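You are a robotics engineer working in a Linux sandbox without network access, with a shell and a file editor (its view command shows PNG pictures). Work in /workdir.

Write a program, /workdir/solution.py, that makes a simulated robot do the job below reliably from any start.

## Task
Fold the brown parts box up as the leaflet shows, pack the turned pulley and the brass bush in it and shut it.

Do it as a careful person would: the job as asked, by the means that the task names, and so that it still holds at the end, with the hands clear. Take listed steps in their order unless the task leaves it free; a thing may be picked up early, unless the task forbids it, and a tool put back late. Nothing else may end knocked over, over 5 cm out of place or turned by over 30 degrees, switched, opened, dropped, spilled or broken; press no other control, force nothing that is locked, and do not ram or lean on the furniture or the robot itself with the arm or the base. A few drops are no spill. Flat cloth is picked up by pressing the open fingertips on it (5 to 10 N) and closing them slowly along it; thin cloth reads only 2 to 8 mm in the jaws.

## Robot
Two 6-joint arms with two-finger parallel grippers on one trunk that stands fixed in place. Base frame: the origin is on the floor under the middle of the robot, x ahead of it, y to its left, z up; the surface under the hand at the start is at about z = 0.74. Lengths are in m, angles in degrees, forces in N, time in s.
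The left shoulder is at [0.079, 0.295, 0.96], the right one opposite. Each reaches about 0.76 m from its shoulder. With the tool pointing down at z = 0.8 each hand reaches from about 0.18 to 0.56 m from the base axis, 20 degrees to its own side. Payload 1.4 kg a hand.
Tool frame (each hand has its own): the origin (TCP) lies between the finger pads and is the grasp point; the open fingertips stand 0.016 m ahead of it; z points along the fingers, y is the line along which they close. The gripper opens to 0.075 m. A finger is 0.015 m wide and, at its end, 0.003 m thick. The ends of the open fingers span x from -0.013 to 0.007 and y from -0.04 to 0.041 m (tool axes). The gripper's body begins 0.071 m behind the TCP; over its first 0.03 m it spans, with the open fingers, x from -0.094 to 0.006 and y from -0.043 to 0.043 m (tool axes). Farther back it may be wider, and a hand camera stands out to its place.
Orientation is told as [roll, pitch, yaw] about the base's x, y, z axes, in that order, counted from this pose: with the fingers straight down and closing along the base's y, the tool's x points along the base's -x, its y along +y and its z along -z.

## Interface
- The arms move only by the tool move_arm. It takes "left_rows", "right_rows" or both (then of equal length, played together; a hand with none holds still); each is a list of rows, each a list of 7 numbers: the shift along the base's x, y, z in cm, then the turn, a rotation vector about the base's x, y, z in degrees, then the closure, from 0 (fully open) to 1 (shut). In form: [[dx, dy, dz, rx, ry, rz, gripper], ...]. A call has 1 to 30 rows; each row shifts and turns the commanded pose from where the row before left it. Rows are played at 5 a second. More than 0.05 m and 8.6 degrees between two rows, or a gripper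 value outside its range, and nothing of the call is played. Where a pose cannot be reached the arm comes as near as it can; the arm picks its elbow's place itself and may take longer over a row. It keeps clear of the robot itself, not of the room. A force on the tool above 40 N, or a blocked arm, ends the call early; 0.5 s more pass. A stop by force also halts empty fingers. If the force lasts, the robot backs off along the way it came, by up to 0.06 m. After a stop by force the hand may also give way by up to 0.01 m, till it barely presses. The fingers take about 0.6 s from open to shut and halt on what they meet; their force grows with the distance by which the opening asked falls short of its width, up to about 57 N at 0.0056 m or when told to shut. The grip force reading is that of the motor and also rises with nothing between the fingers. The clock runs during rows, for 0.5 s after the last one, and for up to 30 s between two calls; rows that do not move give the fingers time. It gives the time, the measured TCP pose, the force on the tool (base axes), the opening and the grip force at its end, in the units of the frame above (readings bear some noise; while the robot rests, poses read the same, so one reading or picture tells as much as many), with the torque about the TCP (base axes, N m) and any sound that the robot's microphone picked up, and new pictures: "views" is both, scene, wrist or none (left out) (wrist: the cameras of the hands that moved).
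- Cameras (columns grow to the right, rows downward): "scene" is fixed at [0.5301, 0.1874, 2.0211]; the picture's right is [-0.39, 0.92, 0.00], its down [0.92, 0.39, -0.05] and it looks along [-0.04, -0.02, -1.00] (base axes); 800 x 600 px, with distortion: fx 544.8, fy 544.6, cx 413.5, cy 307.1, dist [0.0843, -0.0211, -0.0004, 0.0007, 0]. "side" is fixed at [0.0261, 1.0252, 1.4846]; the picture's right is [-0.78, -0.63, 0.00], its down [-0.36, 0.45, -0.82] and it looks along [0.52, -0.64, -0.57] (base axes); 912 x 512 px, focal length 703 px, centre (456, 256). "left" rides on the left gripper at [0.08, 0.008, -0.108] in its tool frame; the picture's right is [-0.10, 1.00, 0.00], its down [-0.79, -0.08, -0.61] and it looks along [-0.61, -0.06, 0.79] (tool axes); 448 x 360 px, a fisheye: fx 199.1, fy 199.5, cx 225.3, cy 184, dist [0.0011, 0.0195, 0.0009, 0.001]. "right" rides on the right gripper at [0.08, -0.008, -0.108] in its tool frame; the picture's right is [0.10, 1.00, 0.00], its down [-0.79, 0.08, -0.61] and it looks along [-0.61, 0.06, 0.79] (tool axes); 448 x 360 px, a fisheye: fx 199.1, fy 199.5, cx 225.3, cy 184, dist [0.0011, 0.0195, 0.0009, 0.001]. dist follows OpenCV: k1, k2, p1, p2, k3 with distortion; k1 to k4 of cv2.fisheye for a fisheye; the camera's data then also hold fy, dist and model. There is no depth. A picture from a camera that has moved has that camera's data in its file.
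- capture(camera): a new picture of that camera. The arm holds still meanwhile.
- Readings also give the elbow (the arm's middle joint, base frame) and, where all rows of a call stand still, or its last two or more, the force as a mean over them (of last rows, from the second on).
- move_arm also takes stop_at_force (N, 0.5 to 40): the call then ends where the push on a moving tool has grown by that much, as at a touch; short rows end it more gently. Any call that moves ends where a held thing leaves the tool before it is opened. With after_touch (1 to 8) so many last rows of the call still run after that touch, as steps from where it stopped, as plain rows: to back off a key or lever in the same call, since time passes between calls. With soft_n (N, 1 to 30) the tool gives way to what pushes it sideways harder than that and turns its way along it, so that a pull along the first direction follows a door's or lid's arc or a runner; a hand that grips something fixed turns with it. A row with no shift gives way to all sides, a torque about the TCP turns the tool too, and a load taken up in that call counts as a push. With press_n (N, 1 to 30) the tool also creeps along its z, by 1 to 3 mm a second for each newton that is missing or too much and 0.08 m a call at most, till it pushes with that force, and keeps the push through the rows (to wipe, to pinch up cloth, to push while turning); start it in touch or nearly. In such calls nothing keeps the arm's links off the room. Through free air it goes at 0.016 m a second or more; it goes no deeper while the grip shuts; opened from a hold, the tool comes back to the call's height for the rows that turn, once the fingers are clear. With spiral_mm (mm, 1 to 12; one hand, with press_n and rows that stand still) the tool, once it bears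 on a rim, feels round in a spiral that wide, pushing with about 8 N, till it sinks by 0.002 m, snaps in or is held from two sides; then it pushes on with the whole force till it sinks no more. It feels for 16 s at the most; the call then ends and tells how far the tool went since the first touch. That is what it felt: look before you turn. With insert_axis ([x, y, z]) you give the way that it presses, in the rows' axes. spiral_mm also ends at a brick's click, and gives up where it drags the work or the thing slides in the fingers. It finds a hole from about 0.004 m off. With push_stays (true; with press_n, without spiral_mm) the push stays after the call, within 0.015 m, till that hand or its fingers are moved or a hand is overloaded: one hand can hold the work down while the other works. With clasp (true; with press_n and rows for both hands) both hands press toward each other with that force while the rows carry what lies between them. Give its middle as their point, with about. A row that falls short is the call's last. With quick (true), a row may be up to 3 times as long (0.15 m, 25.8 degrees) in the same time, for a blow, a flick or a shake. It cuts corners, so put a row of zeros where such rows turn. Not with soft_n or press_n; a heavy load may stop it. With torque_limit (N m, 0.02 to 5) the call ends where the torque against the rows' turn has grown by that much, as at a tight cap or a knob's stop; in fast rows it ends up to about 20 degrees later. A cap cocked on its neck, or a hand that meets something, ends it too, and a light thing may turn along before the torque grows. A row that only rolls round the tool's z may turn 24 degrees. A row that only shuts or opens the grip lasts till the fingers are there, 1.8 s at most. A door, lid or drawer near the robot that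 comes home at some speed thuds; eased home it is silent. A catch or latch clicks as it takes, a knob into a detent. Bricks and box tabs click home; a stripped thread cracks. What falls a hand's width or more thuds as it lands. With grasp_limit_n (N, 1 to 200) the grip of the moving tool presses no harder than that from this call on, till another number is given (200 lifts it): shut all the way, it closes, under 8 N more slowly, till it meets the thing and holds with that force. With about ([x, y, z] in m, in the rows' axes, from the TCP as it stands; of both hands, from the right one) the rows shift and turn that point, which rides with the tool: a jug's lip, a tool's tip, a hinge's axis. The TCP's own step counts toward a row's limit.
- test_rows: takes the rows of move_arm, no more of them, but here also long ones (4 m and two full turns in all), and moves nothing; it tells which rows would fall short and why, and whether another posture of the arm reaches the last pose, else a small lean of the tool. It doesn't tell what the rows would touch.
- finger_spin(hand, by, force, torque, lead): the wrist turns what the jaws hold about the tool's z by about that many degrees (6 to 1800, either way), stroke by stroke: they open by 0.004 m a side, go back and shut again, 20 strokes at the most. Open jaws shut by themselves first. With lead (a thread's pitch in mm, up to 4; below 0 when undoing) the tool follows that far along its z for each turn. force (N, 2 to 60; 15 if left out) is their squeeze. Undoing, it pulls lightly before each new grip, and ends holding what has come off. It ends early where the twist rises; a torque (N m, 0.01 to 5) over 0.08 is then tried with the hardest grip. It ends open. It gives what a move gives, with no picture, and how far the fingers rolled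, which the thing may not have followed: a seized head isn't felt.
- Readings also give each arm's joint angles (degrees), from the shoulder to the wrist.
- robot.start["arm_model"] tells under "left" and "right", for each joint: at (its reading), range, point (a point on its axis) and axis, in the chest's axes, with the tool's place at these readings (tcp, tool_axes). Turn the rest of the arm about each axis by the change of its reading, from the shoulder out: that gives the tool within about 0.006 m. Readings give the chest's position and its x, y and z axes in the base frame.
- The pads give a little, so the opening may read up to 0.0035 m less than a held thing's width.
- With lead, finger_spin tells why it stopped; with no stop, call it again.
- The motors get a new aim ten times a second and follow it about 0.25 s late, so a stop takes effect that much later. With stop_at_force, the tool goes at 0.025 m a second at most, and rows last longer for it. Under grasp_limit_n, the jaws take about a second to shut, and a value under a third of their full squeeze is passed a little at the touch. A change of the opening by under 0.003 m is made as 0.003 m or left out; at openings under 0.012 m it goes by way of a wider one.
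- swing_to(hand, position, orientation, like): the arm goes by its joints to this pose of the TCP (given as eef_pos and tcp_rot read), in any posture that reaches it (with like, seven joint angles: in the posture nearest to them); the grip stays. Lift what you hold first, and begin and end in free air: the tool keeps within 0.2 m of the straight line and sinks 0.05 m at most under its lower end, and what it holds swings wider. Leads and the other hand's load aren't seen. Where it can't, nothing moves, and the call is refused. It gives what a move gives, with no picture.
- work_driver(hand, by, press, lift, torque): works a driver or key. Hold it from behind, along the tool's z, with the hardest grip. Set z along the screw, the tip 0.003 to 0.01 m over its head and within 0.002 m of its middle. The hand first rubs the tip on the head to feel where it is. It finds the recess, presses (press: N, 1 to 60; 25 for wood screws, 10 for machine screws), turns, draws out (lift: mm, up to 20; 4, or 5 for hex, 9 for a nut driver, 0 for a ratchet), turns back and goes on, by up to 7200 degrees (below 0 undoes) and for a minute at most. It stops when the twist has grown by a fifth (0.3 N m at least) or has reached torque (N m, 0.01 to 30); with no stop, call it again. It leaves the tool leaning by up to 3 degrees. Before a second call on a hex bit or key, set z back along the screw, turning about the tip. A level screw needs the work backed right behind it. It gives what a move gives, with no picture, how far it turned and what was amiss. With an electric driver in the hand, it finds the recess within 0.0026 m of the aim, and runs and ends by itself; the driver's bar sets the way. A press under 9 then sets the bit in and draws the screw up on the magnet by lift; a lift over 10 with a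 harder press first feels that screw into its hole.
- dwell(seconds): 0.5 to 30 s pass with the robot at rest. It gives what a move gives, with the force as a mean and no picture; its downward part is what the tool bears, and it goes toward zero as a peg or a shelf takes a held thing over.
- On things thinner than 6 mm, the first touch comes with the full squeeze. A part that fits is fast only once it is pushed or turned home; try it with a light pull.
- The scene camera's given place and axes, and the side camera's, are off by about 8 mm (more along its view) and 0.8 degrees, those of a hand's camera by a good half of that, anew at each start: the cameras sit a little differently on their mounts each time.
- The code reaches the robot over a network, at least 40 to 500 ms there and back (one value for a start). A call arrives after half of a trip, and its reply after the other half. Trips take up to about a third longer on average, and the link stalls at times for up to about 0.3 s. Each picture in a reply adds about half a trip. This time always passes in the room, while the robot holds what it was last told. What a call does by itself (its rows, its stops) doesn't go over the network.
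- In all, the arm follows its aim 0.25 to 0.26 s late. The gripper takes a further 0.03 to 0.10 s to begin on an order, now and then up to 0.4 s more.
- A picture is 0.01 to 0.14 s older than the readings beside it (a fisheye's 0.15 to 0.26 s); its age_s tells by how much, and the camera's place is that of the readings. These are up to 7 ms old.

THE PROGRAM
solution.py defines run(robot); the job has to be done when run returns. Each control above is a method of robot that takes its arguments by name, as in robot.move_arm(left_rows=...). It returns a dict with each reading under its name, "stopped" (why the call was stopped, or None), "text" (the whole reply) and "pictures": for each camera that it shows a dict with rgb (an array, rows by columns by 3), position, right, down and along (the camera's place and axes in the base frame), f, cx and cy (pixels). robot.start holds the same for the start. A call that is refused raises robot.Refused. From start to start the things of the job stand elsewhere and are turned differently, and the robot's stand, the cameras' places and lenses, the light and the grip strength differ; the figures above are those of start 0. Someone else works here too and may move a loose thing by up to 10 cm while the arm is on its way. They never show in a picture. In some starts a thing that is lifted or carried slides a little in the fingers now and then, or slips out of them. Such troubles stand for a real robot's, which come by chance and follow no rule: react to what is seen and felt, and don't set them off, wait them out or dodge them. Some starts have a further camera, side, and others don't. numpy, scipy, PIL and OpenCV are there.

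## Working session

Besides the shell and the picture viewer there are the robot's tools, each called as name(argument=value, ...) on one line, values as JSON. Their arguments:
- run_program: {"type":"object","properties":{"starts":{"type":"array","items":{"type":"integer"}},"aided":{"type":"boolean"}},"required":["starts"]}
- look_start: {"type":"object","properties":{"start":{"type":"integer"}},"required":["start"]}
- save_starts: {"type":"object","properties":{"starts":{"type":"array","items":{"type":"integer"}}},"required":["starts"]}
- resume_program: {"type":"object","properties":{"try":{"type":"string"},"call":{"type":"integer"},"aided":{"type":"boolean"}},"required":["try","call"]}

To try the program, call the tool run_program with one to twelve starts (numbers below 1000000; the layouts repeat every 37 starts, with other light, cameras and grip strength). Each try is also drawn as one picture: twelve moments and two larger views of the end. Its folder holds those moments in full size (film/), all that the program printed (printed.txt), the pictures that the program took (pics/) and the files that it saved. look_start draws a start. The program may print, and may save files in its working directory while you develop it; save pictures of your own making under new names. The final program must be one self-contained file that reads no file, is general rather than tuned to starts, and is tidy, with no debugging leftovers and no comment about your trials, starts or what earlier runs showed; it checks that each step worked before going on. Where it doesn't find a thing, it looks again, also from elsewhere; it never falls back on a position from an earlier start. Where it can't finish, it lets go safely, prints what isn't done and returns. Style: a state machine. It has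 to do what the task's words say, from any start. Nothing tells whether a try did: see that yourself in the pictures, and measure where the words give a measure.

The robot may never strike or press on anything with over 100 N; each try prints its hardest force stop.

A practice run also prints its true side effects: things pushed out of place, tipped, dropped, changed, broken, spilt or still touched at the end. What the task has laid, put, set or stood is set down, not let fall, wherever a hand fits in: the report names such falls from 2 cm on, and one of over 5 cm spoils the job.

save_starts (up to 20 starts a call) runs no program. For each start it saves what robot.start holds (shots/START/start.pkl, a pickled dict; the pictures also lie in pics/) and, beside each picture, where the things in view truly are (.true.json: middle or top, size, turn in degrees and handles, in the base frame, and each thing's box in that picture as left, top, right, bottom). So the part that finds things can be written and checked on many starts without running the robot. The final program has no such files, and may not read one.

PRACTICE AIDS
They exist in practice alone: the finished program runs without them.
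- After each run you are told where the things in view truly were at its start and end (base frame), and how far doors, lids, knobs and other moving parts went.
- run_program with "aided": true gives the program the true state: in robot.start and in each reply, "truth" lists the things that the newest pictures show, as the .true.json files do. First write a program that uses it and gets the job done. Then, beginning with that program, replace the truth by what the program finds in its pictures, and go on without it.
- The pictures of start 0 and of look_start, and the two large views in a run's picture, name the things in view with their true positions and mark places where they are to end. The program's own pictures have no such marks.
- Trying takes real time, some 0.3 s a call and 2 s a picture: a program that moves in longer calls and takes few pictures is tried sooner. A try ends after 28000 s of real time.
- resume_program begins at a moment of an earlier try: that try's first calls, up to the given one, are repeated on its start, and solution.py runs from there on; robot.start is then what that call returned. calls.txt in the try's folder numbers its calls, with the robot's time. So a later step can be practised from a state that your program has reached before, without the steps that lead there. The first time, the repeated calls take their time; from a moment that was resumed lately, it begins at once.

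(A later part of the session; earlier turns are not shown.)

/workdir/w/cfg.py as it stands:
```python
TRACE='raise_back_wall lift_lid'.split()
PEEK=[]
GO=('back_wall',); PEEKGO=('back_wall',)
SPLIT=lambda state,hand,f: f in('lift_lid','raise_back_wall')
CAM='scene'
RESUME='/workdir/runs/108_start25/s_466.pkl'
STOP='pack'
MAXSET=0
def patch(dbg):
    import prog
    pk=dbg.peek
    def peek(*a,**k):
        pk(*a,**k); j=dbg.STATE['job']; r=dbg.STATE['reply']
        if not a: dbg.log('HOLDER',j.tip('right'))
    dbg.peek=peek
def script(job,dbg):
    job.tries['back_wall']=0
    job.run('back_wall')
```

```bash
cd /workdir; cat w/gl; cat w/dbg.py; ls runs | tail -20
```

```text
#!/bin/bash
# compact log of a run folder: w/gl 105_start18 [sed range]
cut -c1-170 /workdir/runs/$1/out.txt | sed -n "${2:-1,\$}p" | awk '/ go /{g=$0; getline; if ($0 !~ /TRUE/) {print g; print; next}; sub(/^ *[0-9]+ +[0-9.]+ +TRUE +/,""); sub(/ op .* F /," F",g); print g " |" $0; next} {print}' | cut -c1-5,13-190
"""dev harness: logs, truth comparison, checkpoints"""
import sys,os,pickle,time,shutil,json,traceback,functools
import numpy as np, cv2
import prog
from prog import *
CFG={}
exec(open('/workdir/w/cfg.py').read(),CFG)
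OUT=None; STATE=dict(calls=0,time=0.,truth={},depth=0,job=None,nview=0)
SHORT={'left side':'ls','right side':'rs','left front ear':'lfe','right front ear':'rfe','left back ear':'lbe','right back ear':'rbe','front wall':'fw','wall top':'wt','inner wall':'iw','back wall':'bw','lid':'l','flap':'fl','left wing':'lw','right wing':'rw'}
TRUE={'flap':'lid flap','left wing':'left lid wing','right wing':'right lid wing'}
def log(*a):
    OUT.write('%4d %6.1f '%(STATE['calls'],STATE['time'])+' '*STATE['depth']+' '.join(fmt(x) for x in a)+'\n'); OUT.flush()
def fmt(x):
    if isinstance(x,np.ndarray): return '['+' '.join('%.1f'%v for v in x.ravel()[:9])+']'
    if isinstance(x,(float,np.floating)): return '%.1f'%x
    if isinstance(x,Fold): return x.name
    if isinstance(x,Part): return x.name
    if isinstance(x,Pose): return fmt(x.at)
    if isinstance(x,dict): return ' '.join('%s%.0f'%(SHORT.get(k,k),v) for k,v in x.items() if abs(v)>1.5)
    if isinstance(x,list) and len(x)>3: return '[..%d]'%len(x)
    if isinstance(x,(tuple,list)): return '('+','.join(fmt(v) for v in x)+')'
    return str(x)
def true_place(T):
    b=T.get('brown parts box')
    if not b: return None
    c=np.array(b['centre'][:2]); y=np.radians(b['yaw'])
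    P=[T['brown parts box '+n]['centre'][:2] for n in ('lid','inner wall','back wall','wall top','front wall','lid flap') if 'brown parts box '+n in T]+[c]
    P=np.array(P); yaw=b['yaw']
    if len(P)>2:
        u,s,v=np.linalg.svd(P-P.mean(0)); Y_=v[0]
        if Y_@np.array([-np.sin(y),np.cos(y)])<0: Y_=-Y_
        y2=np.degrees(np.arctan2(-Y_[0],Y_[1]))
        if abs(wrap(y2-yaw))<.7: yaw=y2
    return np.r_[c*1e3,yaw]
def true_angles(T):
    return {n:T['brown parts box '+TRUE.get(n,n)]['now'] for n in SHORT if 'brown parts box '+TRUE.get(n,n) in T}
def true_parts(T):
    return {k:np.array(T[n]['centre'])*1e3-TABLE_TOP for k,n in (('pulley','turned pulley'),('bush','brass bush')) if n in T}
class Proxy:
    def __init__(s,r): s.r=r; s.start=r.start; s.Refused=r.Refused; s.aided='truth' in r.start
    def __getattr__(s,name):
        def call(**k):
            STATE['calls']+=1
            try: rep=getattr(s.r,name)(**k)
            except s.r.Refused as e:
                log('REFUSED',name,e); raise
            STATE['time']=rep.get('time',STATE['time']); STATE['reply']=rep
            if name=='capture' and 'truth' in rep: STATE['truth']={t['name']:t for t in rep['truth']}
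            if rep.get('stopped'): log('STOPPED',rep['stopped'])
            for line in rep['text'].splitlines():
                if line.startswith('heard') or 'out of reach' in line: log('TEXT',line[:200])
            return rep
        return call
def peek(label='',cam='scene'):
    job=STATE['job']; r=job.rig.robot
    if not r.aided and cam=='scene' : return
    if cam=='side' and CFG.get('NOSIDE'): cam='scene'
    r.capture(camera=cam); T=STATE['truth']
    if T:
        now=dict(true_angles(T)); old=STATE.setdefault('shown',{}); new={k:v for k,v in now.items() if abs(v-old.get(k,0))>=1}; old.update(new)
        tp=true_place(T); tilt=T.get('brown parts box',{}).get('tilt'); moved=tp is not None and distance(tp,STATE.get('shownplace',tp+9))>1.4
        if moved: STATE['shownplace']=tp
        log('TRUE',label,tp if moved else '','tilt%d'%tilt if tilt else '',' '.join('%s%.0f'%(SHORT[k],v) for k,v in new.items()),*[k[0]+fmt(v) for k,v in true_parts(T).items() if STATE['state'] in('pack','clear')])
def traced(cls,name,after=None,quiet=False):
    f=getattr(cls,name)
    @functools.wraps(f)
    def g(self,*a,**k):
        if not quiet: log(name,*a)
        STATE['depth']+=1
        try:
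            res=f(self,*a,**k)
            if after: after(self,res,*a,**k)
            return res
        finally: STATE['depth']-=1
    setattr(cls,name,g)
def save_view(view,**extra):
    STATE['nview']+=1
    lens={k:v for k,v in view.lens.items() if k!='rgb'}
    pickle.dump(dict(lens=lens,png=cv2.imencode('.png',view.lens['rgb'][...,::-1])[1],arm=view.arm,table=[t.astype(np.int16) for t in view.table],truth=getattr(view,'truth',None),**extra),open('v%03d.pkl'%STATE['nview'],'wb'))
    return 'v%d'%STATE['nview']
def checkpoint():
    s,state=STATE['job'],STATE['state']
    robot,s.rig.robot=s.rig.robot,None; views,s.views=s.views,(s.views if state in('survey','calibrate','clear') else [])
    pickle.dump((s,state,STATE['calls']),open('s_%d.pkl'%(STATE['calls']),'wb')); s.rig.robot,s.views=robot,views
def install():
    vi=View.__init__
    def view_init(s,*a,**k): vi(s,*a,**k); s.truth=STATE['truth']; s.table=a[2:]
    View.__init__=view_init
    fe=prog.fit_edges
    def fit(*a,**k): STATE['fit']=fe(*a,**k); return STATE['fit']
    prog.fit_edges=fit
    lo=Tracker.locate
    def locate(s,view,guesses=({},),calibrate=False):
        before=s.place; n=save_view(view,place=s.place,angles=dict(s.angles),guesses=guesses,calibrate=calibrate,spread=s.spread.copy(),kind='box'); t=time.process_time(); les=sum(s.lessons.values())
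        ok=lo(s,view,guesses,calibrate); f=STATE['fit']; T=view.truth; tp=true_place(T) if T else None
        d=lambda a,b: vec(*(a-b)[:2],wrap(a[2]-b[2]))
        log('locate',n,view.arm.hand[0],'OK' if ok else 'FAIL','L'*(sum(s.lessons.values())-les),'m%d c%.2f s%.2f'%(f.matched,f.conflict,f.spill),s.place,'mv',d(s.place,before),*(('err',d(s.place,tp)) if tp is not None else ()),
            *(('|',{k:s.angles.get(k,0) for k in guesses[0]}) if guesses[0] else ()),*(('| T',{k:true_angles(T).get(k,999) for k in guesses[0]}) if T and guesses[0] else ()))
        if STATE['state'] not in('survey','calibrate','clear'): checkpoint()
        return ok
    Tracker.locate=locate
    sp=Hands.spot_part
    fp=prog.find_part
    def find_part_(*a,**k): STATE['part']=fp(*a,**k); return STATE['part']
    prog.find_part=find_part_
    def spot_part(s,view,part,*a,**k):
        at=sp(s,view,part,*a,**k); n=save_view(view,kind='part',part=part.name,args=a); tp=true_parts(view.truth or {}).get(part.name); best,cl=STATE['part'][:2]
        log('spot',n,part,'OK' if at is not None else 'none','%.2f'%cl,best[:2],*(('err',(best-tp)[:2]) if tp is not None else ()))
        return at
    Hands.spot_part=spot_part
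    for name in CFG.get('TRACE',()):
        if hasattr(Job,name): traced(Job,name,after=(lambda s,res,*a,n=name,**k: peek(n)) if name in CFG.get('PEEK',()) else None)
    if CFG.get('GO'):
        def after(s,res,hand,*poses,**k):
            if STATE.get('state') in CFG['GO']:
                p=poses[-1]; r=STATE['reply']
                log('go',hand[0],p.at,'miss',s.tip(hand,p.point)-p.at,*(('rot',turn_of(about_z(-s.box.place[2])@s.arms[hand].measured().turn@p.turn.T)) if CFG.get('ROT') else ()),'op',s.arms[hand].opening,'/%.0f'%r[hand+'_finger_force'],'F',np.array(r[hand+'_contact_force'])@about_z(s.box.place[2]))
                if STATE.get('state') in CFG.get('PEEKGO',()): peek(cam=CFG.get('CAM','scene'))
        traced(Job,'go',after=after,quiet=True)
        go=Job.go
        def split(s,hand,*poses,**k):
            if CFG.get('SPLIT') and CFG['SPLIT'](STATE['state'],hand,sys._getframe(1).f_code.co_name):
                for p in poses[:-1]: go(s,hand,p,**{a:b for a,b in k.items() if a!='rest'})
                return go(s,hand,poses[-1],**k)
            return go(s,hand,*poses,**k)
        Job.go=split
    en=Job.enter
    def enter(s,state):
        STATE['state']=state; STATE['depth']=0
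        checkpoint(); robot=s.rig.robot
        log('=====',state)
        if state==CFG.get('STOP'): peek('stop'); return 'done'
        try: return en(s,state)
        except (Setback,robot.Refused) as e:
            tb=traceback.extract_tb(e.__traceback__)
            log('SETBACK',e,'@',' '.join('%s:%d'%(f.name,f.lineno) for f in tb if f.filename.endswith('prog.py'))); peek('setback',CFG.get('CAM','scene'))
            STATE.setdefault('setbacks',Counter())[state]+=1
            if sum(STATE['setbacks'].values())>CFG.get('MAXSET',99): return 'done'
            raise
    Job.enter=enter
    if 'patch' in CFG: CFG['patch'](sys.modules[__name__])
def run(robot):
    global OUT
    OUT=open('out.txt','w'); shutil.copy('/workdir/w/prog.py','prog_used.txt'); install(); t0=time.time()
    robot=Proxy(robot); STATE['truth']={t['name']:t for t in robot.start.get('truth',[])}; STATE['time']=robot.start.get('time',0)
    if CFG.get('RESUME'):
        job,state,STATE['calls']=pickle.load(open(CFG['RESUME'],'rb')); job.rig.robot=robot; state=CFG.get('STATE') or state
        if 'left_tcp_rot' in robot.start:
            for arm in job.arms.values(): arm.read(robot.start)
        job.__dict__.setdefault('tries',Counter()); job.box.angles={**dict.fromkeys(NAMES,0),**job.box.angles}; job.__dict__.setdefault('near_misses',Counter()); job.__dict__.setdefault('station',None); job.__dict__.setdefault('futile',[]); [a.__dict__.setdefault('table_colours',[]) for a in job.arms.values()]; job.box.__dict__.setdefault('foreign',.08)
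        if job.planner: job.planner=Planner(job.rig,job.room)
    else: job,state=Job(robot),'survey'
    STATE['job']=job; STATE['state']=state
    try:
        if 'script' in CFG: CFG['script'](job,sys.modules[__name__])
        else: job.run(state)
    except Exception: log('CRASH',traceback.format_exc()); print(traceback.format_exc()[-400:])
    log('END setbacks',str(dict(STATE.get('setbacks',{}))),'real %.0f s cpu %.0f s'%(time.time()-t0,time.process_time()))
@functools.lru_cache(None)
def old_whites_(D,hand):
    import glob; out=[]
    for p in sorted(glob.glob(D+'/v*.pkl'))[:14]:
        d=pickle.load(open(p,'rb'))
        if d['arm'].hand==hand: d['arm'].table_colours=out; View(dict(d['lens'],rgb=cv2.imdecode(d['png'],1)[...,::-1]),d['arm'],*d.get('table',()))
    return out
def old_whites(D,hand): return list(old_whites_(D,hand))
def load_view(path):
    d=pickle.load(open(path,'rb'))
    if not hasattr(d['arm'],'table_colours'): d['arm'].table_colours=old_whites(os.path.dirname(path),d['arm'].hand)
    d['view']=View(dict(d['lens'],rgb=cv2.imdecode(d['png'],1)[...,::-1]),d['arm'],*d.get('table',())); return d
101_start18
102_start18
103_start18
104_start18
105_start18
106_start18
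107_start18
108_start18
108_start21
108_start23
108_start25
108_start26
108_start27
108_start28
108_start30
108_start33
108_start35
108_start36
108_start39
109_start25
```

```bash
cd /workdir; cat src/b_arm.py src/e_rig.py
```

```text
# ---------------------------------------------------------------- the arms

DOWN = np.diag([-1., 1, -1])
FULL_OPENING = 75.2
TIP = vec(-2, 0, 16)
NO_FORCE = np.zeros(3)

# A waypoint: the tool's `point` goes to `at` in steps of `step` and exerts `force` there.
Pose = namedtuple('Pose', 'at turn opening force step point', defaults=(None, NO_FORCE, 30, TIP))
Step = namedtuple('Step', 'joints opening force point')

# Balls (x, y, z, radius) round the hand's outermost parts in the tool frame, then the radii of those round the arm.
HAND_BALLS = np.array([
    (-2, 0, 8, 6), (-37, 10, -43, 5), (-37, -10, -43, 5), (2, 68, -54, 4), (2, -68, -54, 4), (-95, 58, -61, 5),
    (-95, -58, -61, 5), (-66, 68, -56, 3), (-66, -68, -56, 3), (-49, 0, -157, 34), (96, 0, -118, 7),
    (33, 0, -120, 7), (-35, 0, -198, 39), (-95, 0, -104, 7)], float)
RADII = np.r_[HAND_BALLS[:, 3], 33, 36, 50, 38, 36, 83]
TRUNK_FRONT, TRUNK_TOP = 158, 149


def pointing(heading, lean=0, toward=X, tilt=0):
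    """Fingers down, the camera behind them as seen along `heading`; then they are swung by `lean` toward a
    direction and by `tilt` toward the heading."""
    ahead = vec(cos(heading), sin(heading))
    return rotation(cross(ahead, Z) * tilt) @ rotation(cross(toward, Z) * lean) @ about_z(heading) @ DOWN


def pad_point(turn, toward, opening):
    """The lowest corner of the pad of the finger that lies in that direction, in the tool frame."""
    return TIP + vec(5 * np.clip(-turn[2, 0] / .1, 0, 1), np.sign(turn[:, 1] @ toward) * opening / 2)


def in_world(place, pose):
    R = about_z(place[2])
    return pose._replace(at=R @ pose.at + vec(*place[:2]), turn=R @ pose.turn, force=R @ pose.force)


def stated_camera(picture):
    axes = nearest_rotation([picture[axis] for axis in ('right', 'down', 'along')]).T
    return np.array(picture['position']) * 1e3 - TABLE_TOP, axes


class Arm:
    """One arm: its kinematics with calibrated errors, and what it was last told."""

    # Joint offsets 6, sag 3, backlash 6, camera turn 3 and shift 3, mount tilt 2 and shift 3, link lengths 2.
    ERROR_SPREAD = np.r_[1, 1, 1, 2, 2, 2, .1, .15, .6, [.1] * 6, [.45] * 3, 2, 2, 4, .6, .6, 2, 2, 2, 1.5, 1.5]
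    USUAL_ERRORS = np.r_[[0] * 6, .03, 0, .4, -.15, -.05, -.03, -.06, -.1, -.08, [0] * 13]
    STIFFNESS = np.radians([80e3, 80e3, 80e3, 10e3, 10e3, 10e3])
    FRICTION_LAG = np.array([.35, 1.2, .8, .75, .75, .62])
    DROOP = np.array([.1, .15, .1, 0, 0, .1])
    JOINTS = [0, 1, 3, 4, 5, 6]
    SHOULDER, UPPER_ARM, FOREARM, WRIST, WRIST_IN_TOOL = 20, 264, 252, 74, vec(-44, 0, -167)

    def __init__(self, hand, start):
        model = start['arm_model'][hand]
        chest = np.array(start['chest position']) * 1e3 - TABLE_TOP
        self.hand = hand
        self.zero = np.array(model['at'])[self.JOINTS]
        self.low, self.high = np.array(model['range'])[self.JOINTS].T
        self.points = np.array(model['point'])[self.JOINTS] * 1e3 + chest
        self.axes = np.array(model['axis'])[self.JOINTS]
        self.axes /= norm(self.axes)[:, None]
        self.tcp = np.array(model['tcp']) * 1e3 + chest, nearest_rotation(np.transpose(model['tool_axes']))
        self.root = vec(*self.points[0, :2], self.points[1, 2])
        self.zero_angles = self.unfold(*self.tcp)[0]
        self.signs = np.sign([self.unfold(*self.chain(self.zero + nudge)[:2])[0] @ nudge - self.zero_angles @ nudge
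                              for nudge in np.eye(6)])
        self.errors = self.USUAL_ERRORS.copy()
        self.joints, self.backlash = self.zero.copy(), np.zeros(6)
        self.read(start)
        self.aim = Step(self.joints, FULL_OPENING, NO_FORCE, TIP)
        self.forget_command()
        (eye, axes), (position, R) = stated_camera(start['pictures'][hand]), self.reading
        self.mount, self.table_colours = (R.T @ (eye - position), R.T @ axes), []

    def chain(self, joints):
        """Nominal TCP position and orientation, with the joints' axes and points."""
        R, shift, axes, points = np.eye(3), np.zeros(3), np.empty((6, 3)), np.empty((6, 3))
        for i in range(6):
            axes[i], points[i] = R @ self.axes[i], R @ self.points[i] + shift
            R = R @ rotation(self.axes[i] * (joints[i] - self.zero[i]))
            shift = points[i] - R @ self.points[i]
        return R @ self.tcp[0] + shift, R @ self.tcp[1], axes, points

    def true(self, joints, backlash=0, errors=None):
        """The same with the calibrated errors."""
        errors = self.errors if errors is None else errors
        _, R, axes, points = self.chain(joints)
        centres = np.array([points[1:3].mean(0), points[2:4].mean(0), points[4], points[5] + 20 * R[:, 2]])
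        weights = np.array([11.8, 9.8, 4.4, 10.8])
        bend = errors[:6] + errors[9:15] * backlash
        for i in 1, 2, 3:
            bend[i] += errors[5 + i] * axes[i] @ cross(Z, weights[i - 1:] @ (centres[i - 1:] - points[i])) / 1e3
        tcp, R, axes, points = self.chain(joints + bend)
        tcp = tcp + errors[26:] / (self.UPPER_ARM, self.FOREARM) @ np.diff(points[1:4], axis=0)
        tilt = rotation(vec(*errors[21:23]))
        return tilt @ (tcp - points[0]) + points[0] + errors[23:26], tilt @ R, axes, points

    def camera(self, joints, backlash, errors=None):
        errors = self.errors if errors is None else errors
        tcp, R = self.true(joints, backlash, errors)[:2]
        return tcp + R @ (self.mount[0] + errors[18:21]), R @ self.mount[1] @ rotation(errors[15:18])

    def solve(self, tcp, R, joints, model, rounds=40):
        """Joint angles near the given ones for a TCP pose, and by how much they miss it."""
        for _ in range(rounds):
            now, R_now, axes, points = model(joints)
            miss = np.r_[tcp - now, 200 * np.radians(turn_of(R @ R_now.T))]
            if norm(miss) < .03:
                break
            J = np.hstack([cross(axes, now - points), 200 * axes]).T
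            change = np.degrees(J.T @ np.linalg.solve(J @ J.T + 20 * np.eye(6), miss))
            joints = np.clip(joints + change * min(1, 23 / abs(change).max()), self.low + 1.2, self.high - 1.2)
        return joints, norm(miss)

    def unfold(self, tcp, R):
        """Closed-form posture for TCP poses (..., 3): its angles, the balls round the arm and the reach to spare."""
        along = R[..., 2]
        wrist = tcp + R @ self.WRIST_IN_TOOL
        azimuth = atan2(wrist[..., 1] - self.root[1], wrist[..., 0] - self.root[0])
        outward, sideways = about_z(azimuth)[..., 0], about_z(azimuth)[..., 1]
        pitch = atan2(dot(along, outward), -along[..., 2])
        forward = outward * cos(pitch)[..., None] + Z * sin(pitch)[..., None]
        link = cross(forward, -sideways)
        knuckle, shoulder = wrist - self.WRIST * link, self.root + self.SHOULDER * outward
        line = knuckle - shoulder
        a, b, c = self.UPPER_ARM, self.FOREARM, np.clip(norm(line), 30, self.UPPER_ARM + self.FOREARM - .1)
        slope = atan2(line[..., 2], dot(line, outward))
        upper = slope + np.degrees(np.arccos((a * a + c * c - b * b) / (2 * a * c)))
        lower = slope - np.degrees(np.arccos((b * b + c * c - a * a) / (2 * b * c)))
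        angles = np.stack([azimuth, upper, upper - lower, lower - pitch,
                           atan2(dot(along, sideways), dot(along, link)),
                           atan2(dot(R[..., 1], forward), -dot(R[..., 0], forward))], -1)
        forearm = outward * cos(lower)[..., None] + Z * sin(lower)[..., None]
        arm = [*(knuckle + down * link + ahead * forward for down, ahead in ((87, 66), (55, 63), (2, 3))),
               *(knuckle - back * forearm + up * cross(forearm, sideways) for back, up in ((51, 19), (105, 29), (229, 42)))]
        hand = tcp[..., None, :] + HAND_BALLS[:, :3] @ R.swapaxes(-1, -2)
        return angles, np.concatenate([hand, np.stack(arm, -2)], -2), a + b - norm(line)

    def posture(self, tcp, R):
        """Joint angles for TCP poses, the balls round the arm, and how many mm it is from its limits and the trunk."""
        angles, balls, spare = self.unfold(tcp, R)
        joints = self.zero + self.signs * (angles - self.zero_angles) - self.errors[:6]
        slack = np.minimum(joints - self.low, self.high - joints).min(-1)
        trunk = np.hypot(np.maximum(balls[..., 0] - TRUNK_FRONT, 0), np.maximum(balls[..., 2] - TRUNK_TOP, 0))
        trunk += np.minimum(np.maximum(balls[..., 0] - TRUNK_FRONT, balls[..., 2] - TRUNK_TOP), 0)
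        return joints, balls, np.minimum(np.minimum(spare, 3 * (slack - 2)), (trunk - RADII).min(-1) - 6)

    def joints_for(self, pose, near=None):
        tcp = pose.at - pose.turn @ pose.point
        near = np.clip(self.posture(tcp, pose.turn)[0], self.low, self.high) if near is None else near
        joints, miss = self.solve(tcp, pose.turn, near, self.true)
        if miss > 6:
            raise NoWay(f'the {self.hand} hand cannot reach {np.rint(pose.at)}')
        return joints

    def read(self, reply):
        roll, pitch, yaw = reply[self.hand + '_tcp_rot']
        self.reading = (np.array(reply[self.hand + '_eef_pos']) * 1e3 - TABLE_TOP,
                        rotation(Z * yaw) @ rotation(Y * pitch) @ rotation(X * roll) @ DOWN)
        joints = np.array(reply[self.hand + '_joint angles'])[self.JOINTS]
        finer = self.solve(*self.reading, joints, self.chain, 5)[0]
        joints = finer if abs(finer - joints).max() < 1.2 else joints
        self.backlash = np.clip(self.backlash + (joints - self.joints) / .25, -1, 1)
        self.joints, self.opening = joints, reply[self.hand + '_opening'] * 1e3

    def forget_command(self):
        """The robot counts the next rows from where the arm is."""
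        self.command, self.heading_on = self.reading, np.zeros(6)

    def measured(self, point=TIP):
        tcp, R = self.true(self.joints, self.backlash)[:2]
        return Pose(tcp + R @ point, R, self.opening, point=point)

    def aimed(self, point=TIP):
        tcp, R = self.true(self.aim.joints)[:2]
        return Pose(tcp + R @ point, R, self.aim.opening, point=point)

    def steps(self, poses, last=None):
        """Straight moves through world poses, cut into steps of one row each."""
        last, steps = last or self.aim, []
        for pose in poses:
            tcp, R = self.true(last.joints)[:2]
            at, turn, force, opening = tcp + R @ pose.point, turn_of(pose.turn @ R.T), last.force, pose.opening
            count = np.ceil(max(norm(pose.at - at) / pose.step, norm(turn) / 7.5, norm(pose.force - force) / 4, 1) - .01)
            for part in np.arange(1, count + 1) / count:
                between = pose._replace(at=at + (pose.at - at) * part, turn=rotation(turn * part) @ R)
                last = Step(self.joints_for(between, last.joints), last.opening if opening is None else opening,
                            force + (pose.force - force) * part, pose.point)
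                steps.append(last)
        return steps

    def row(self, step):
        """The shift (cm) and turn for a step; the command leads it by what friction and the force take."""
        self.heading_on = np.clip(self.heading_on + (step.joints - self.aim.joints) / .1, -1, 1)
        self.aim = step
        tcp, R, axes, points = self.chain(step.joints)
        torque = cross(axes, tcp + R @ step.point - points) @ step.force
        lead = self.heading_on * self.FRICTION_LAG - self.DROOP + torque / self.STIFFNESS
        before, self.command = self.command, self.chain(step.joints + lead)[:2]
        return np.r_[(self.command[0] - before[0]) / 10, turn_of(self.command[1] @ before[1].T)]


def gap_between(balls, other_balls):
    """The least distance between two arms."""
    return (norm(balls[..., :, None, :] - other_balls[..., None, :, :]) - RADII[:, None] - RADII).min((-1, -2))


# ---------------------------------------------------------------- moving

def raised(pose, height, **changes):
    return pose._replace(at=pose.at + height * Z, force=NO_FORCE, **changes)


def shifted(pose, *shift):
    return pose._replace(at=pose.at + shift)


def azimuth(arm, at):
    return atan2(at[..., 1] - arm.root[1], at[..., 0] - arm.root[0])


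def outward(arm, at, tilt=0, spin=0, lean=0, opening=None):
    """A world pose in which the hand faces away from its shoulder, or is spun or leant from there."""
    heading = azimuth(arm, at)
    ahead, aside = about_z(heading).T[:2]
    turn = rotation(cross(ahead, Z) * tilt) @ pointing(heading + spin, lean, aside)
    return Pose(at, turn, opening)


class Rig:
    """Plays the moves of both arms and finds free ways for them."""

    def __init__(self, robot, room):
        self.robot, self.room = robot, room
        self.arms = {hand: Arm(hand, robot.start) for hand in HANDS}
        self.carrying, self.heard, self.slack = False, '', set()
        self.clutter = np.empty((0, 3))

    def take(self, reply):
        for arm in self.arms.values():
            arm.read(reply)
        self.heard += ''.join(line for line in reply['text'].splitlines() if line.startswith('heard'))
        if reply.get('stopped'):
            self.slack = set(HANDS)
            for arm in self.arms.values():
                arm.forget_command()
        return reply

    def play(self, hand, steps, rest=0, resumes=4, **options):
        """Sends steps as rows. A hand whose command a stop has reset takes up its last aim again."""
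        arm, steps = self.arms[hand], steps + steps[-1:] * rest
        hands, self.slack = self.slack | {hand}, set()
        rows, origins = {name: [] for name in hands}, []
        for number, step in enumerate(steps):
            moves = {name: self.arms[name].row(step if name == hand else self.arms[name].aim) for name in hands}
            parts = int(max(max(norm(move[:3]) / 4.9, norm(move[3:]) / 8.5) for move in moves.values())) + 1
            origins += [number] * parts
            for name, move in moves.items():
                grip = float(np.clip(1 - self.arms[name].aim.opening / FULL_OPENING, 0, 1))
                rows[name] += [[*map(float, move / parts), grip]] * parts
        for first in range(0, len(origins), 30):
            chunk = {name + '_rows': rows[name][first:first + 30] for name in hands}
            reply = self.take(self.robot.move_arm(**chunk, views='none', **options))
            if reply['stopped']:
                nearest = min(origins[first:first + 30], key=lambda number: norm(steps[number].joints - arm.joints))
                arm.aim = steps[nearest]
                if 'held thing' in reply['stopped'] and self.carrying:
                    raise Dropped('the part slipped out of the fingers')
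                if 'held thing' not in reply['stopped'] or not resumes:
                    raise Setback(reply['stopped'])
                return self.play(hand, steps[nearest:], 0, resumes - 1, **options)
            if 'out of reach' in reply['text']:
                self.resync(hand)
                raise NoWay(f'the {hand} arm fell short')

    def resync(self, hand):
        """Makes the robot's command and this program's record of it agree again, if need be a little farther out."""
        arm = self.arms[hand]
        for shift in (0, 0, 0), (15, 0, 5), (30, 0, 20), (0, 0, 40):
            position, R = arm.reading[0] + shift, arm.reading[1]
            S = R @ DOWN
            angles = atan2(S[2, 1], S[2, 2]), atan2(-S[2, 0], np.hypot(*S[:2, 0])), atan2(S[1, 0], S[0, 0])
            arm.command, arm.heading_on = (position, R), np.zeros(6)
            arm.aim = arm.aim._replace(joints=arm.solve(position, R, arm.joints, arm.chain)[0], force=NO_FORCE)
            with suppress(self.robot.Refused):
                return self.take(self.robot.swing_to(hand=hand, position=((position + TABLE_TOP) / 1e3).tolist(),
                                                     orientation=list(map(float, angles))))
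        arm.aim = arm.aim._replace(joints=arm.joints)
        arm.forget_command()

    def move(self, hand, poses, rest=0, **options):
        self.play(hand, self.arms[hand].steps(poses), rest, **options)

    def wait(self, seconds):
        self.take(self.robot.dwell(seconds=seconds))

    def picture(self, camera):
        return self.robot.capture(camera=camera)['pictures'][camera]

    def margin(self, hand, tcp, R):
        """How many mm TCP poses are from the arm's limits, the trunk and the leaflet; and the balls round the arm."""
        _, balls, margin = self.arms[hand].posture(tcp, R)
        return np.minimum(margin, self.room.gap(balls) - 10), balls

    def margin_of(self, hand, pose):
        return self.margin(hand, pose.at - pose.turn @ pose.point, pose.turn)[0]

    def partner_balls(self, hand):
        partner = self.arms[other(hand)]
        return partner.unfold(*partner.command)[1]

    def apart(self, hand, pose):
        balls = self.margin(hand, pose.at - pose.turn @ pose.point, pose.turn)[1]
        return gap_between(balls, self.partner_balls(hand))

    def clearance(self, hand, way):
        """The least distance to the other arm, the room and the clutter at each of these joint angles."""
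        tcp, R = map(np.array, zip(*(self.arms[hand].true(joints)[:2] for joints in way)))
        margin, balls = self.margin(hand, tcp, R)
        apart = gap_between(balls, self.partner_balls(hand)) - 10
        tips = np.stack([tcp + R @ (TIP + (0, y, 0)) for y in (-38, 0, 38)], 1)
        lowest = np.concatenate([tips, balls[:, 1:9], balls[:, 10:12]], 1)
        floor = lowest[..., 2].min(1) - 10
        if len(self.clutter):
            floor = np.minimum(floor, norm(lowest[:, :, None] - self.clutter).min((1, 2)) - 15)
        return np.minimum(np.minimum(margin + 10, apart), floor)

    def fly(self, hand, pose, rest=0):
        """Goes to a world pose in free air: up, across by the joints, and down."""
        arm = self.arms[hand]
        start, end = arm.aim.joints, arm.joints_for(pose)
        enough = min(25, *self.clearance(hand, [start, end]) - 4)
        best = -np.inf, None
        for vias in self.detours(arm, arm.aimed(pose.point), pose, start, end):
            stops = [start, *vias, end]
            way = [a + (b - a) * part for a, b in zip(stops, stops[1:]) if abs(b - a).max() > .01
                   for part in np.linspace(0, 1, int(abs(b - a).max() / 6) + 2)[1:]] or [end]
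            best = max(best, (self.clearance(hand, way).min(), way), key=lambda entry: entry[0])
            if best[0] >= enough:
                break
        if best[0] < min(enough, 5):
            raise NoWay(f'the {hand} hand finds no free way')
        openings = [arm.aim.opening] * (len(best[1]) // 3) + [arm.aim.opening if pose.opening is None else pose.opening]
        self.play(hand, [Step(joints, openings[min(k, len(openings) - 1)], NO_FORCE, pose.point)
                         for k, joints in enumerate(best[1])], rest)

    def detours(self, arm, here, there, start, end):
        """Lists of joint angles to pass on the way, the shortest first."""
        def joints(pose, near=None):
            return [arm.joints_for(pose, near)] if arm.posture(pose.at - pose.turn @ pose.point, pose.turn)[2] > 0 else []

        yield []
        spin = np.eye(6)[5] * (end[5] - start[5])
        for height in 110, 170, 240, 310:
            up, down = (joints(raised(pose, max(0, height - pose.at[2])), near) or [near]
                        for pose, near in ((here, start), (there, end)))
            yield from (up + down, up + [up[0] + spin] + down, up + [down[0] - spin] + down)
            for x, share in product((270, 340), (.5, 1, 0)):
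                at = vec(x, here.at[1] + share * (there.at[1] - here.at[1]), height + 30)
                yield up + joints(outward(arm, at, 10)) + down

    def park(self, hand):
        """Takes a hand to its own side, as far from the work as the leaflet allows."""
        def merit(pose):
            away = norm((self.clutter - pose.at)[:, :2]).min(initial=200)
            return min(self.margin_of(hand, pose), 40) + .15 * away - .05 * pose.at[2] - .02 * abs(pose.at[1])

        side = 1 if hand == 'left' else -1
        self.fly(hand, max((outward(self.arms[hand], vec(x, side * y, z), opening=0) for z in (170, 290)
                            for x, y in ((290, 300), (250, 350), (240, 420), (200, 490))), key=merit))
```

```bash
cd /workdir; for d in runs/108_start*; do echo -n "$d: "; grep -h "go r \[0.0 -57.5 61.0\]" $d/out.txt | sed 's/.*miss //' | cut -c1-60 | tr '\n' '|'; echo; done; grep -n "" runs/109_start25/out.txt | head -30 | cut -c1-200
```

```text
runs/108_start18: [-4.0 -1.2 -2.3] op 0.0 /46 F [0.8 -4.9 23.1]|
runs/108_start21: [-1.7 -2.4 -2.5] op 0.0 /38 F [0.4 -5.2 22.0]|
runs/108_start23: [-6.2 -1.6 -3.0] op 0.0 /46 F [1.3 -7.5 26.1]|
runs/108_start25: [-3.3 -1.4 -2.9] op 0.0 /37 F [1.3 -5.5 23.2]|
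runs/108_start26: [-2.3 4.9 -4.9] op 0.0 /40 F [0.5 -1.0 20.9]|
runs/108_start27: [-3.8 0.3 -1.6] op 0.0 /40 F [0.4 -8.2 24.2]|
runs/108_start28: [-2.0 -2.8 -1.7] op 0.0 /42 F [-1.0 -8.8 24.8]|
runs/108_start30: [-4.4 -2.1 -2.5] op 0.0 /35 F [1.0 -6.6 24.0]|
runs/108_start33: [-4.6 -2.6 -2.3] op 0.0 /42 F [-0.1 -6.0 25.1]|
runs/108_start35: [-4.6 -2.2 -5.6] op 0.0 /43 F [1.8 -2.7 21.8]|
runs/108_start36: [-1.3 -1.6 -2.5] op 0.0 /40 F [0.0 -7.3 24.1]|
runs/108_start39: [-2.5 -1.6 -2.8] op 0.0 /36 F [0.3 -6.9 25.2]|
1: 466 1048.0 ===== back_wall
2: 469 1062.0 locate v1 r OK  m153 c0.00 s0.00 [355.6 -62.7 0.5] mv [-0.1 0.4 -0.0] err [-13.4 0.3 -0.2]
3: 470 1065.6  go r [0.0 -57.5 61.0] miss [-2.6 6.3 -6.2] op 0.0 /39 F [0.8 -1.9 19.1]
4: 471 1065.6  TRUE  [369.0 -63.0 0.7]  ls89 rs90 lfe90 rfe90 lbe87 rbe88 fw90 wt90 iw89 lw103
5: 471 1065.6  HOLDER [-2.6 -51.2 54.8]
6: 471 1065.6 raise_back_wall
7: 471 1065.6  lift_lid
8: 473 1068.8   locate v2 l OK  m133 c0.01 s0.00 [355.0 -64.4 0.2] mv [-0.6 -1.7 -0.3] err [-14.0 -1.4 -0.5]
9: 474 1071.1    go l [15.0 287.3 59.8] miss [-1.8 3.5 -3.2] op 29.9 /0 F [0.1 0.1 0.7]
10: 475 1071.1    TRUE    fl49 rw100
11: 475 1071.1    HOLDER [-1.7 -49.1 54.3]
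12: 476 1072.9    go l [22.0 253.4 23.7] miss [-2.5 1.5 -1.9] op 29.9 /0 F [-0.2 0.1 0.3]
13: 477 1072.9    TRUE    
14: 477 1072.9    HOLDER [-1.8 -48.9 54.2]
15: 478 1074.8    go l [22.0 253.4 23.7] miss [-0.2 -0.4 -1.5] op 2.0 /52 F [0.7 2.3 3.8]
16: 479 1074.8    TRUE    fl46
17: 479 1074.8    HOLDER [-1.8 -48.7 54.1]
18: 480 1076.2    go l [22.0 246.6 56.7] miss [0.1 -0.8 -3.5] op 2.0 /52 F [-0.2 -1.7 -2.2]
19: 481 1076.2    TRUE    wt92 iw88 l4
20: 481 1076.2    HOLDER [-1.8 -48.6 54.0]
21: 482 1077.6    go l [22.0 234.2 88.0] miss [-0.4 0.9 -5.2] op 2.0 /52 F [0.4 -0.4 -1.6]
22: 483 1077.6    TRUE   tilt2 l8 fl48
23: 483 1077.6    HOLDER [-2.4 -48.7 52.7]
24: 484 1078.8    go l [22.0 224.2 105.6] miss [0.3 4.2 -4.1] op 2.0 /52 F [0.3 1.3 0.3]
25: 485 1078.8    TRUE  [369.0 -66.0 0.4] tilt11 l4 fl57
26: 485 1078.8    HOLDER [-3.7 -50.1 47.7]
27: 486 1080.4    go l [22.0 205.9 129.8] miss [0.7 -1.6 -0.8] op 2.0 /52 F [-1.9 1.4 -0.1]
28: 487 1080.4    TRUE  [365.0 -82.0 -0.8] tilt26 l-4 fl67
29: 487 1080.4    HOLDER [-14.6 -60.7 28.6]
30: 488 1081.8    go l [22.0 186.7 148.6] miss [1.4 4.0 0.2] op 2.0 /52 F [-1.9 2.1 0.7]
```

```bash
cd /workdir; cat src/g_plan.py
```

```text
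# ---------------------------------------------------------------- where to work

Station = namedtuple('Station', 'usual moments angles swing', defaults=((0,),))
STANDING = {'left side': 90, 'right side': 90}
WALLED = {name: 90 for name in NAMES if name.endswith(('side', 'ear'))}
ROLLED = {'front wall': 90, 'wall top': 82, 'inner wall': 98}


def stations():
    """For each stage: the box's usual place, the hands' most awkward poses there, how the box is folded, and the
    turns through which it arrives."""
    def both(worker, holder, poses):
        return [{worker: pose, other(worker): holder} for pose in poses]

    def folding(folds):
        return [moment for hand, fold in folds.items() for moment in both(hand, fold.holder, fold.key_poses())]

    def turning(sx, sy):
        grips = ((1, -20, 0), (1, 25, 0), (1, 148, 0), (1, 88, 50)) if sy > 0 else (
            (1, -20, 0), (1, 0, 0), (1, 70, 0), (1, 40, 50), (-1, 35, 0), (-1, 140, 0), (-1, 84, 50))
        poses = [ear_pinch(sx, sy, angle, sx * flip, lift=lift) for flip, angle, lift in grips]
        return Station(vec(385, 0, -90), both(SIDE_NAME[sx], ear_holder(sx, sy), poses), STANDING)

    front = (both('right', INNER_WALL.holder, [INNER_WALL.beyond(15, 0), FRONT_START, *FRONT_WALL.key_poses()[1:]])
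             + both('right', ROLL_HOLDER, [ROLL[0], ROLL[7], astride(9, 0)]) + [{'left': shifted(ROLL_HOLDER, -35, 0, 0)}])
    lid = (folding({'left': FLAP}) + both('left', TOP_HOLDER, [
        flap_pinch(0, 50, 30, 25), flap_pinch(50, 50, 0), shifted(lid_push(10, 0), 0, 55, 0), lid_push(88, 40)])
           + both('right', BACKSTOP, [Tuck(55, 116).both(), Tuck(90, 90).rear_only(0, 40, NO_FORCE)])
           + [{'right': pose} for pose in (OFF_THE_TOP, BEFORE_TUCK, *(part_in_box(part, part.slot) for part in PARTS))])
    return {'sides': Station(vec(385, 0, -90), folding(SIDES), {}),
            **{ear_name(*ear): turning(*ear) for ear in EARS},
            'front': Station(vec(360, -60, 0), front, WALLED, (-60, -40, -20, 0)),
            'wings': Station(vec(285, 0, -90), folding(WINGS), WALLED | ROLLED),
            'lid': Station(vec(355, -65, 0), lid, WALLED | ROLLED, (-60, -40, -20, 0))}


STATIONS = stations()


def compose(places, offsets):
    """Places after moves that are given in the box frame."""
    return places + dot(about_z(places[..., 2]), offsets[..., None, :])


def from_column(points):
    """How far points are from the column that carries the trunk."""
    return np.maximum(points[..., 0] - 90, abs(points[..., 1]) - 130)


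def push_choices():
    """Pushes of one fingertip on the flat blank's edge: the fingertip's way, and the blank's moves along it."""
    def covered(out, along):
        return on_blank(BLANK, RIM + out * RIM_OUT + along * cross(Z, RIM_OUT)) >= 0

    free = covered(-4, 11) & covered(-4, -11) & (norm(RIM_OUT) > 0)
    for out, along in product((6, 16, 30), (-12, 0, 12)):
        free &= ~covered(out, along)
    ways, moves, gyration = [], [], 135
    for point, out in zip(RIM[free][::3] * (1, 1, 0), RIM_OUT[free][::3]):
        for slant, length in product((-12, 0, 12), (35, 70, 120, 170)):
            direction, lever = about_z(slant) @ -out, point - BLANK_MIDDLE
            rate = cross(lever, direction)[2] / gyration ** 2 + 1e-6
            pivot = BLANK_MIDDLE + cross(Z, direction) / rate
            turns = np.degrees(np.linspace(0, length, 5) * np.sign(rate) / norm(point - pivot))
            moves.append(pivot - about_z(turns) @ pivot + turns[:, None] * Z)
            ways.append([point + 20 * out, *placed(moves[-1], [point + out])[:, 0]])
    return np.array(ways), np.array(moves), RIM[free][::5]


class Planner:
    """Chooses places for the box and the parts, and ways to get them there."""

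    OFFSETS = grid(span(140, 20), span(180, 20), span(50, 10))
    WAYS, MOVES, EDGE = push_choices()
    STANCES = [(hand, tilt, spin) for tilt in (0, 18, 35, -22) for spin in (0, 65, -65) for hand in HANDS]

    def __init__(self, rig, room):
        self.rig, self.room = rig, room
        self.shunned = {name: [] for name in STATIONS}
        self.places = {name: self.best_place(name) for name in STATIONS}
        self.stances = np.zeros(room.SHAPE, int)
        for bit, (hand, tilt, spin) in enumerate(self.STANCES):
            self.stances |= (self.reach(hand, room.cells, tilt, spin) > 12).reshape(room.SHAPE) << bit

    def best_place(self, name):
        places = STATIONS[name].usual + self.OFFSETS
        return places[np.argmin(self.shortfall(name, places) + .04 * distance(self.OFFSETS, 0))]

    def shun(self, name, place):
        """Gives up a place at which a hand has lacked room."""
        self.shunned[name].append(place)
        self.places[name] = self.best_place(name)

    def reach(self, hand, points, tilt, spin=0):
        """The margin of a hand that faces away from its shoulder with its tip at these points."""
        R = about_z(azimuth(self.rig.arms[hand], points)) @ rotation(-Y * tilt) @ pointing(spin)
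        return self.rig.margin(hand, points - R @ TIP, R)[0]

    def margin(self, hand, pose, places):
        R = about_z(places[:, 2]) @ pose.turn
        return self.rig.margin(hand, placed(places, [pose.at])[:, 0] - R @ pose.point, R)

    def shortfall(self, name, places):
        """By how many mm a stage's work lacks room at each of these places."""
        station, reach, apart = STATIONS[name], np.inf, np.inf
        for moment in station.moments:
            margins, balls = zip(*(self.margin(hand, pose, places) for hand, pose in moment.items()))
            reach = np.minimum(reach, np.min(margins, 0))
            apart = np.minimum(apart, gap_between(*balls)) if len(balls) == 2 else apart
        touched = [pose.at for moment in station.moments for pose in moment.values() if pose.at[2] < 8]
        footing = self.room.on_table(placed(places, touched + [vec(-30, 30), vec(30, 30)])).min(1)
        card = placed(places, np.vstack(placed(grid([0], [0], station.swing), card_points(station.angles, 40))))
        trunk = np.where(card[..., 2] > 15, card[..., 0] - TRUNK_FRONT, from_column(card)).min(1)
        lacks = (12 - reach, 22 - apart, 25 - footing, 20 - self.room.from_leaflet(card).min(1), 15 - trunk,
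                 *(45 - distance(places, place) for place in self.shunned[name]))
        return sum(np.maximum(lack, 0) for lack in lacks)

    def suits(self, name, place, lenience=0):
        here, there = self.shortfall(name, np.array([place, self.places[name]]))
        return here < there + 8 + 2 * lenience and distance(place, self.places[name]) < 35 + 6 * lenience

    def stances_for(self, ways):
        """The stances, as bits, that can push along these ways. Fingers that point along their way would dig in."""
        bits = np.bitwise_and.reduce(self.room.lookup(self.stances, ways), -1)
        course = ways[..., -1, :] - ways[..., 0, :]
        outward_share = {hand: cos(atan2(course[..., 1], course[..., 0]) - azimuth(arm, ways.mean(-2)))
                         for hand, arm in self.rig.arms.items()}
        for bit, (hand, tilt, _) in enumerate(self.STANCES):
            bits &= ~((tilt * outward_share[hand] > 10) << bit)
        return bits

    def push(self, place, goal, parts, futile):
        """The first of a row of pushes that takes the flat blank to a goal: stance, fingertip's way, next place."""
        def leeway(places):
            edge = placed(places, self.EDGE)
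            room = [self.room.from_leaflet(edge) - 25, from_column(edge) - 10, *(norm(edge - at) - 50 for at in parts)]
            return np.minimum(np.min(room, (0, -1)), self.room.on_table(placed(places, [BLANK_MIDDLE]))[..., 0] - 90)

        beam, firsts, best = place[None], None, (np.inf, None)
        least = min(0, leeway(place) - 3)
        for depth in range(7):
            tips = placed(beam, self.WAYS.reshape(-1, 3)).reshape(len(beam), *self.WAYS.shape)
            stances = self.stances_for(tips)
            good = (stances > 0) & (self.room.on_table(tips).min(-1) > 15)
            for at in parts:
                good &= norm(tips - at).min(-1) > 55
            for at in futile:
                good &= norm(tips[..., 0, :] - at) > 25
            origin, choice = np.nonzero(good)
            places = compose(beam[origin, None], self.MOVES[choice][:, [2, 4]])
            cost = distance(places[:, 1], goal) + np.where(leeway(places).min(1) < least, np.inf, 0)
            order = np.argsort(cost)[:np.isfinite(cost).sum()]
            if not len(order):
                break
            keep = order[np.sort(np.unique(np.rint(places[order, 1] / (30, 30, 10)), True, axis=0)[1])[:25]]
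            if firsts is None:
                openers = [(stances[0, k], tips[0, k], after) for k, after in zip(choice, places[:, 1])]
            beam, firsts = places[keep, 1], keep if firsts is None else firsts[origin[keep]]
            best = min(best, (cost[keep[0]] + 20 * depth, firsts[0]), key=lambda entry: entry[0])
            if cost[keep[0]] < 20:
                break
        if best[1] is None:
            raise Setback('there is no way to push the blank')
        bits, way, after = openers[best[1]]
        return self.STANCES[int(bits & -bits).bit_length() - 1], way, after

    def carry(self, place, goal):
        """The grip on a side wall that takes the box farthest toward a goal, and the places on the way."""
        places = way_between(place, goal, int(distance(place, goal) / 12) + 2)
        best = None
        for hand, sx, flip in product(HANDS, (-1, 1), (1, -1)):
            margin = np.minimum(*(self.margin(hand, wall_pinch(sx, flip, lift=lift), places)[0] for lift in (0, 40)))
            count = np.cumprod(margin > 3).sum()
            if count > 1 and (best is None or (count, margin[:count].min()) > best[0]):
                best = (count, margin[:count].min()), (hand, sx, flip, places[:count])
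        if best is None:
            raise Setback('no hand reaches a side of the box')
        return best[1]

    def work_area(self, place):
        """Points that the card or a fingertip will pass."""
        points = []
        for name, station in STATIONS.items():
            points += [*placed(way_between(place, self.places[name], 10), card_points(station.angles)),
                       placed(self.places[name], [pose.at for moment in station.moments for pose in moment.values()])]
            place = self.places[name]
        return cKDTree(np.vstack(points) * (1, 1, 0))

    def spot(self, area, origin, tilt, others):
        """A place on the table where a part is out of the way."""
        cells = self.room.cells
        cells = cells[(self.room.on_table(cells) > 40) & (cells[:, 0] > 210) & (cells[:, 1] < 50)]
        good = (self.reach('right', cells, tilt) > 12) & (self.reach('right', cells, PACKING_TILT) > 25)
        for at in others:
            good &= norm(cells - at) > 75
        cells = cells[good]
        if not len(cells):
            raise Setback('there is no room for the parts')
        return cells[np.argmax(np.minimum(area.query(cells)[0], 100) + np.minimum(self.room.on_table(cells), 70) / 2
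                               - .04 * norm(cells - origin))]
```

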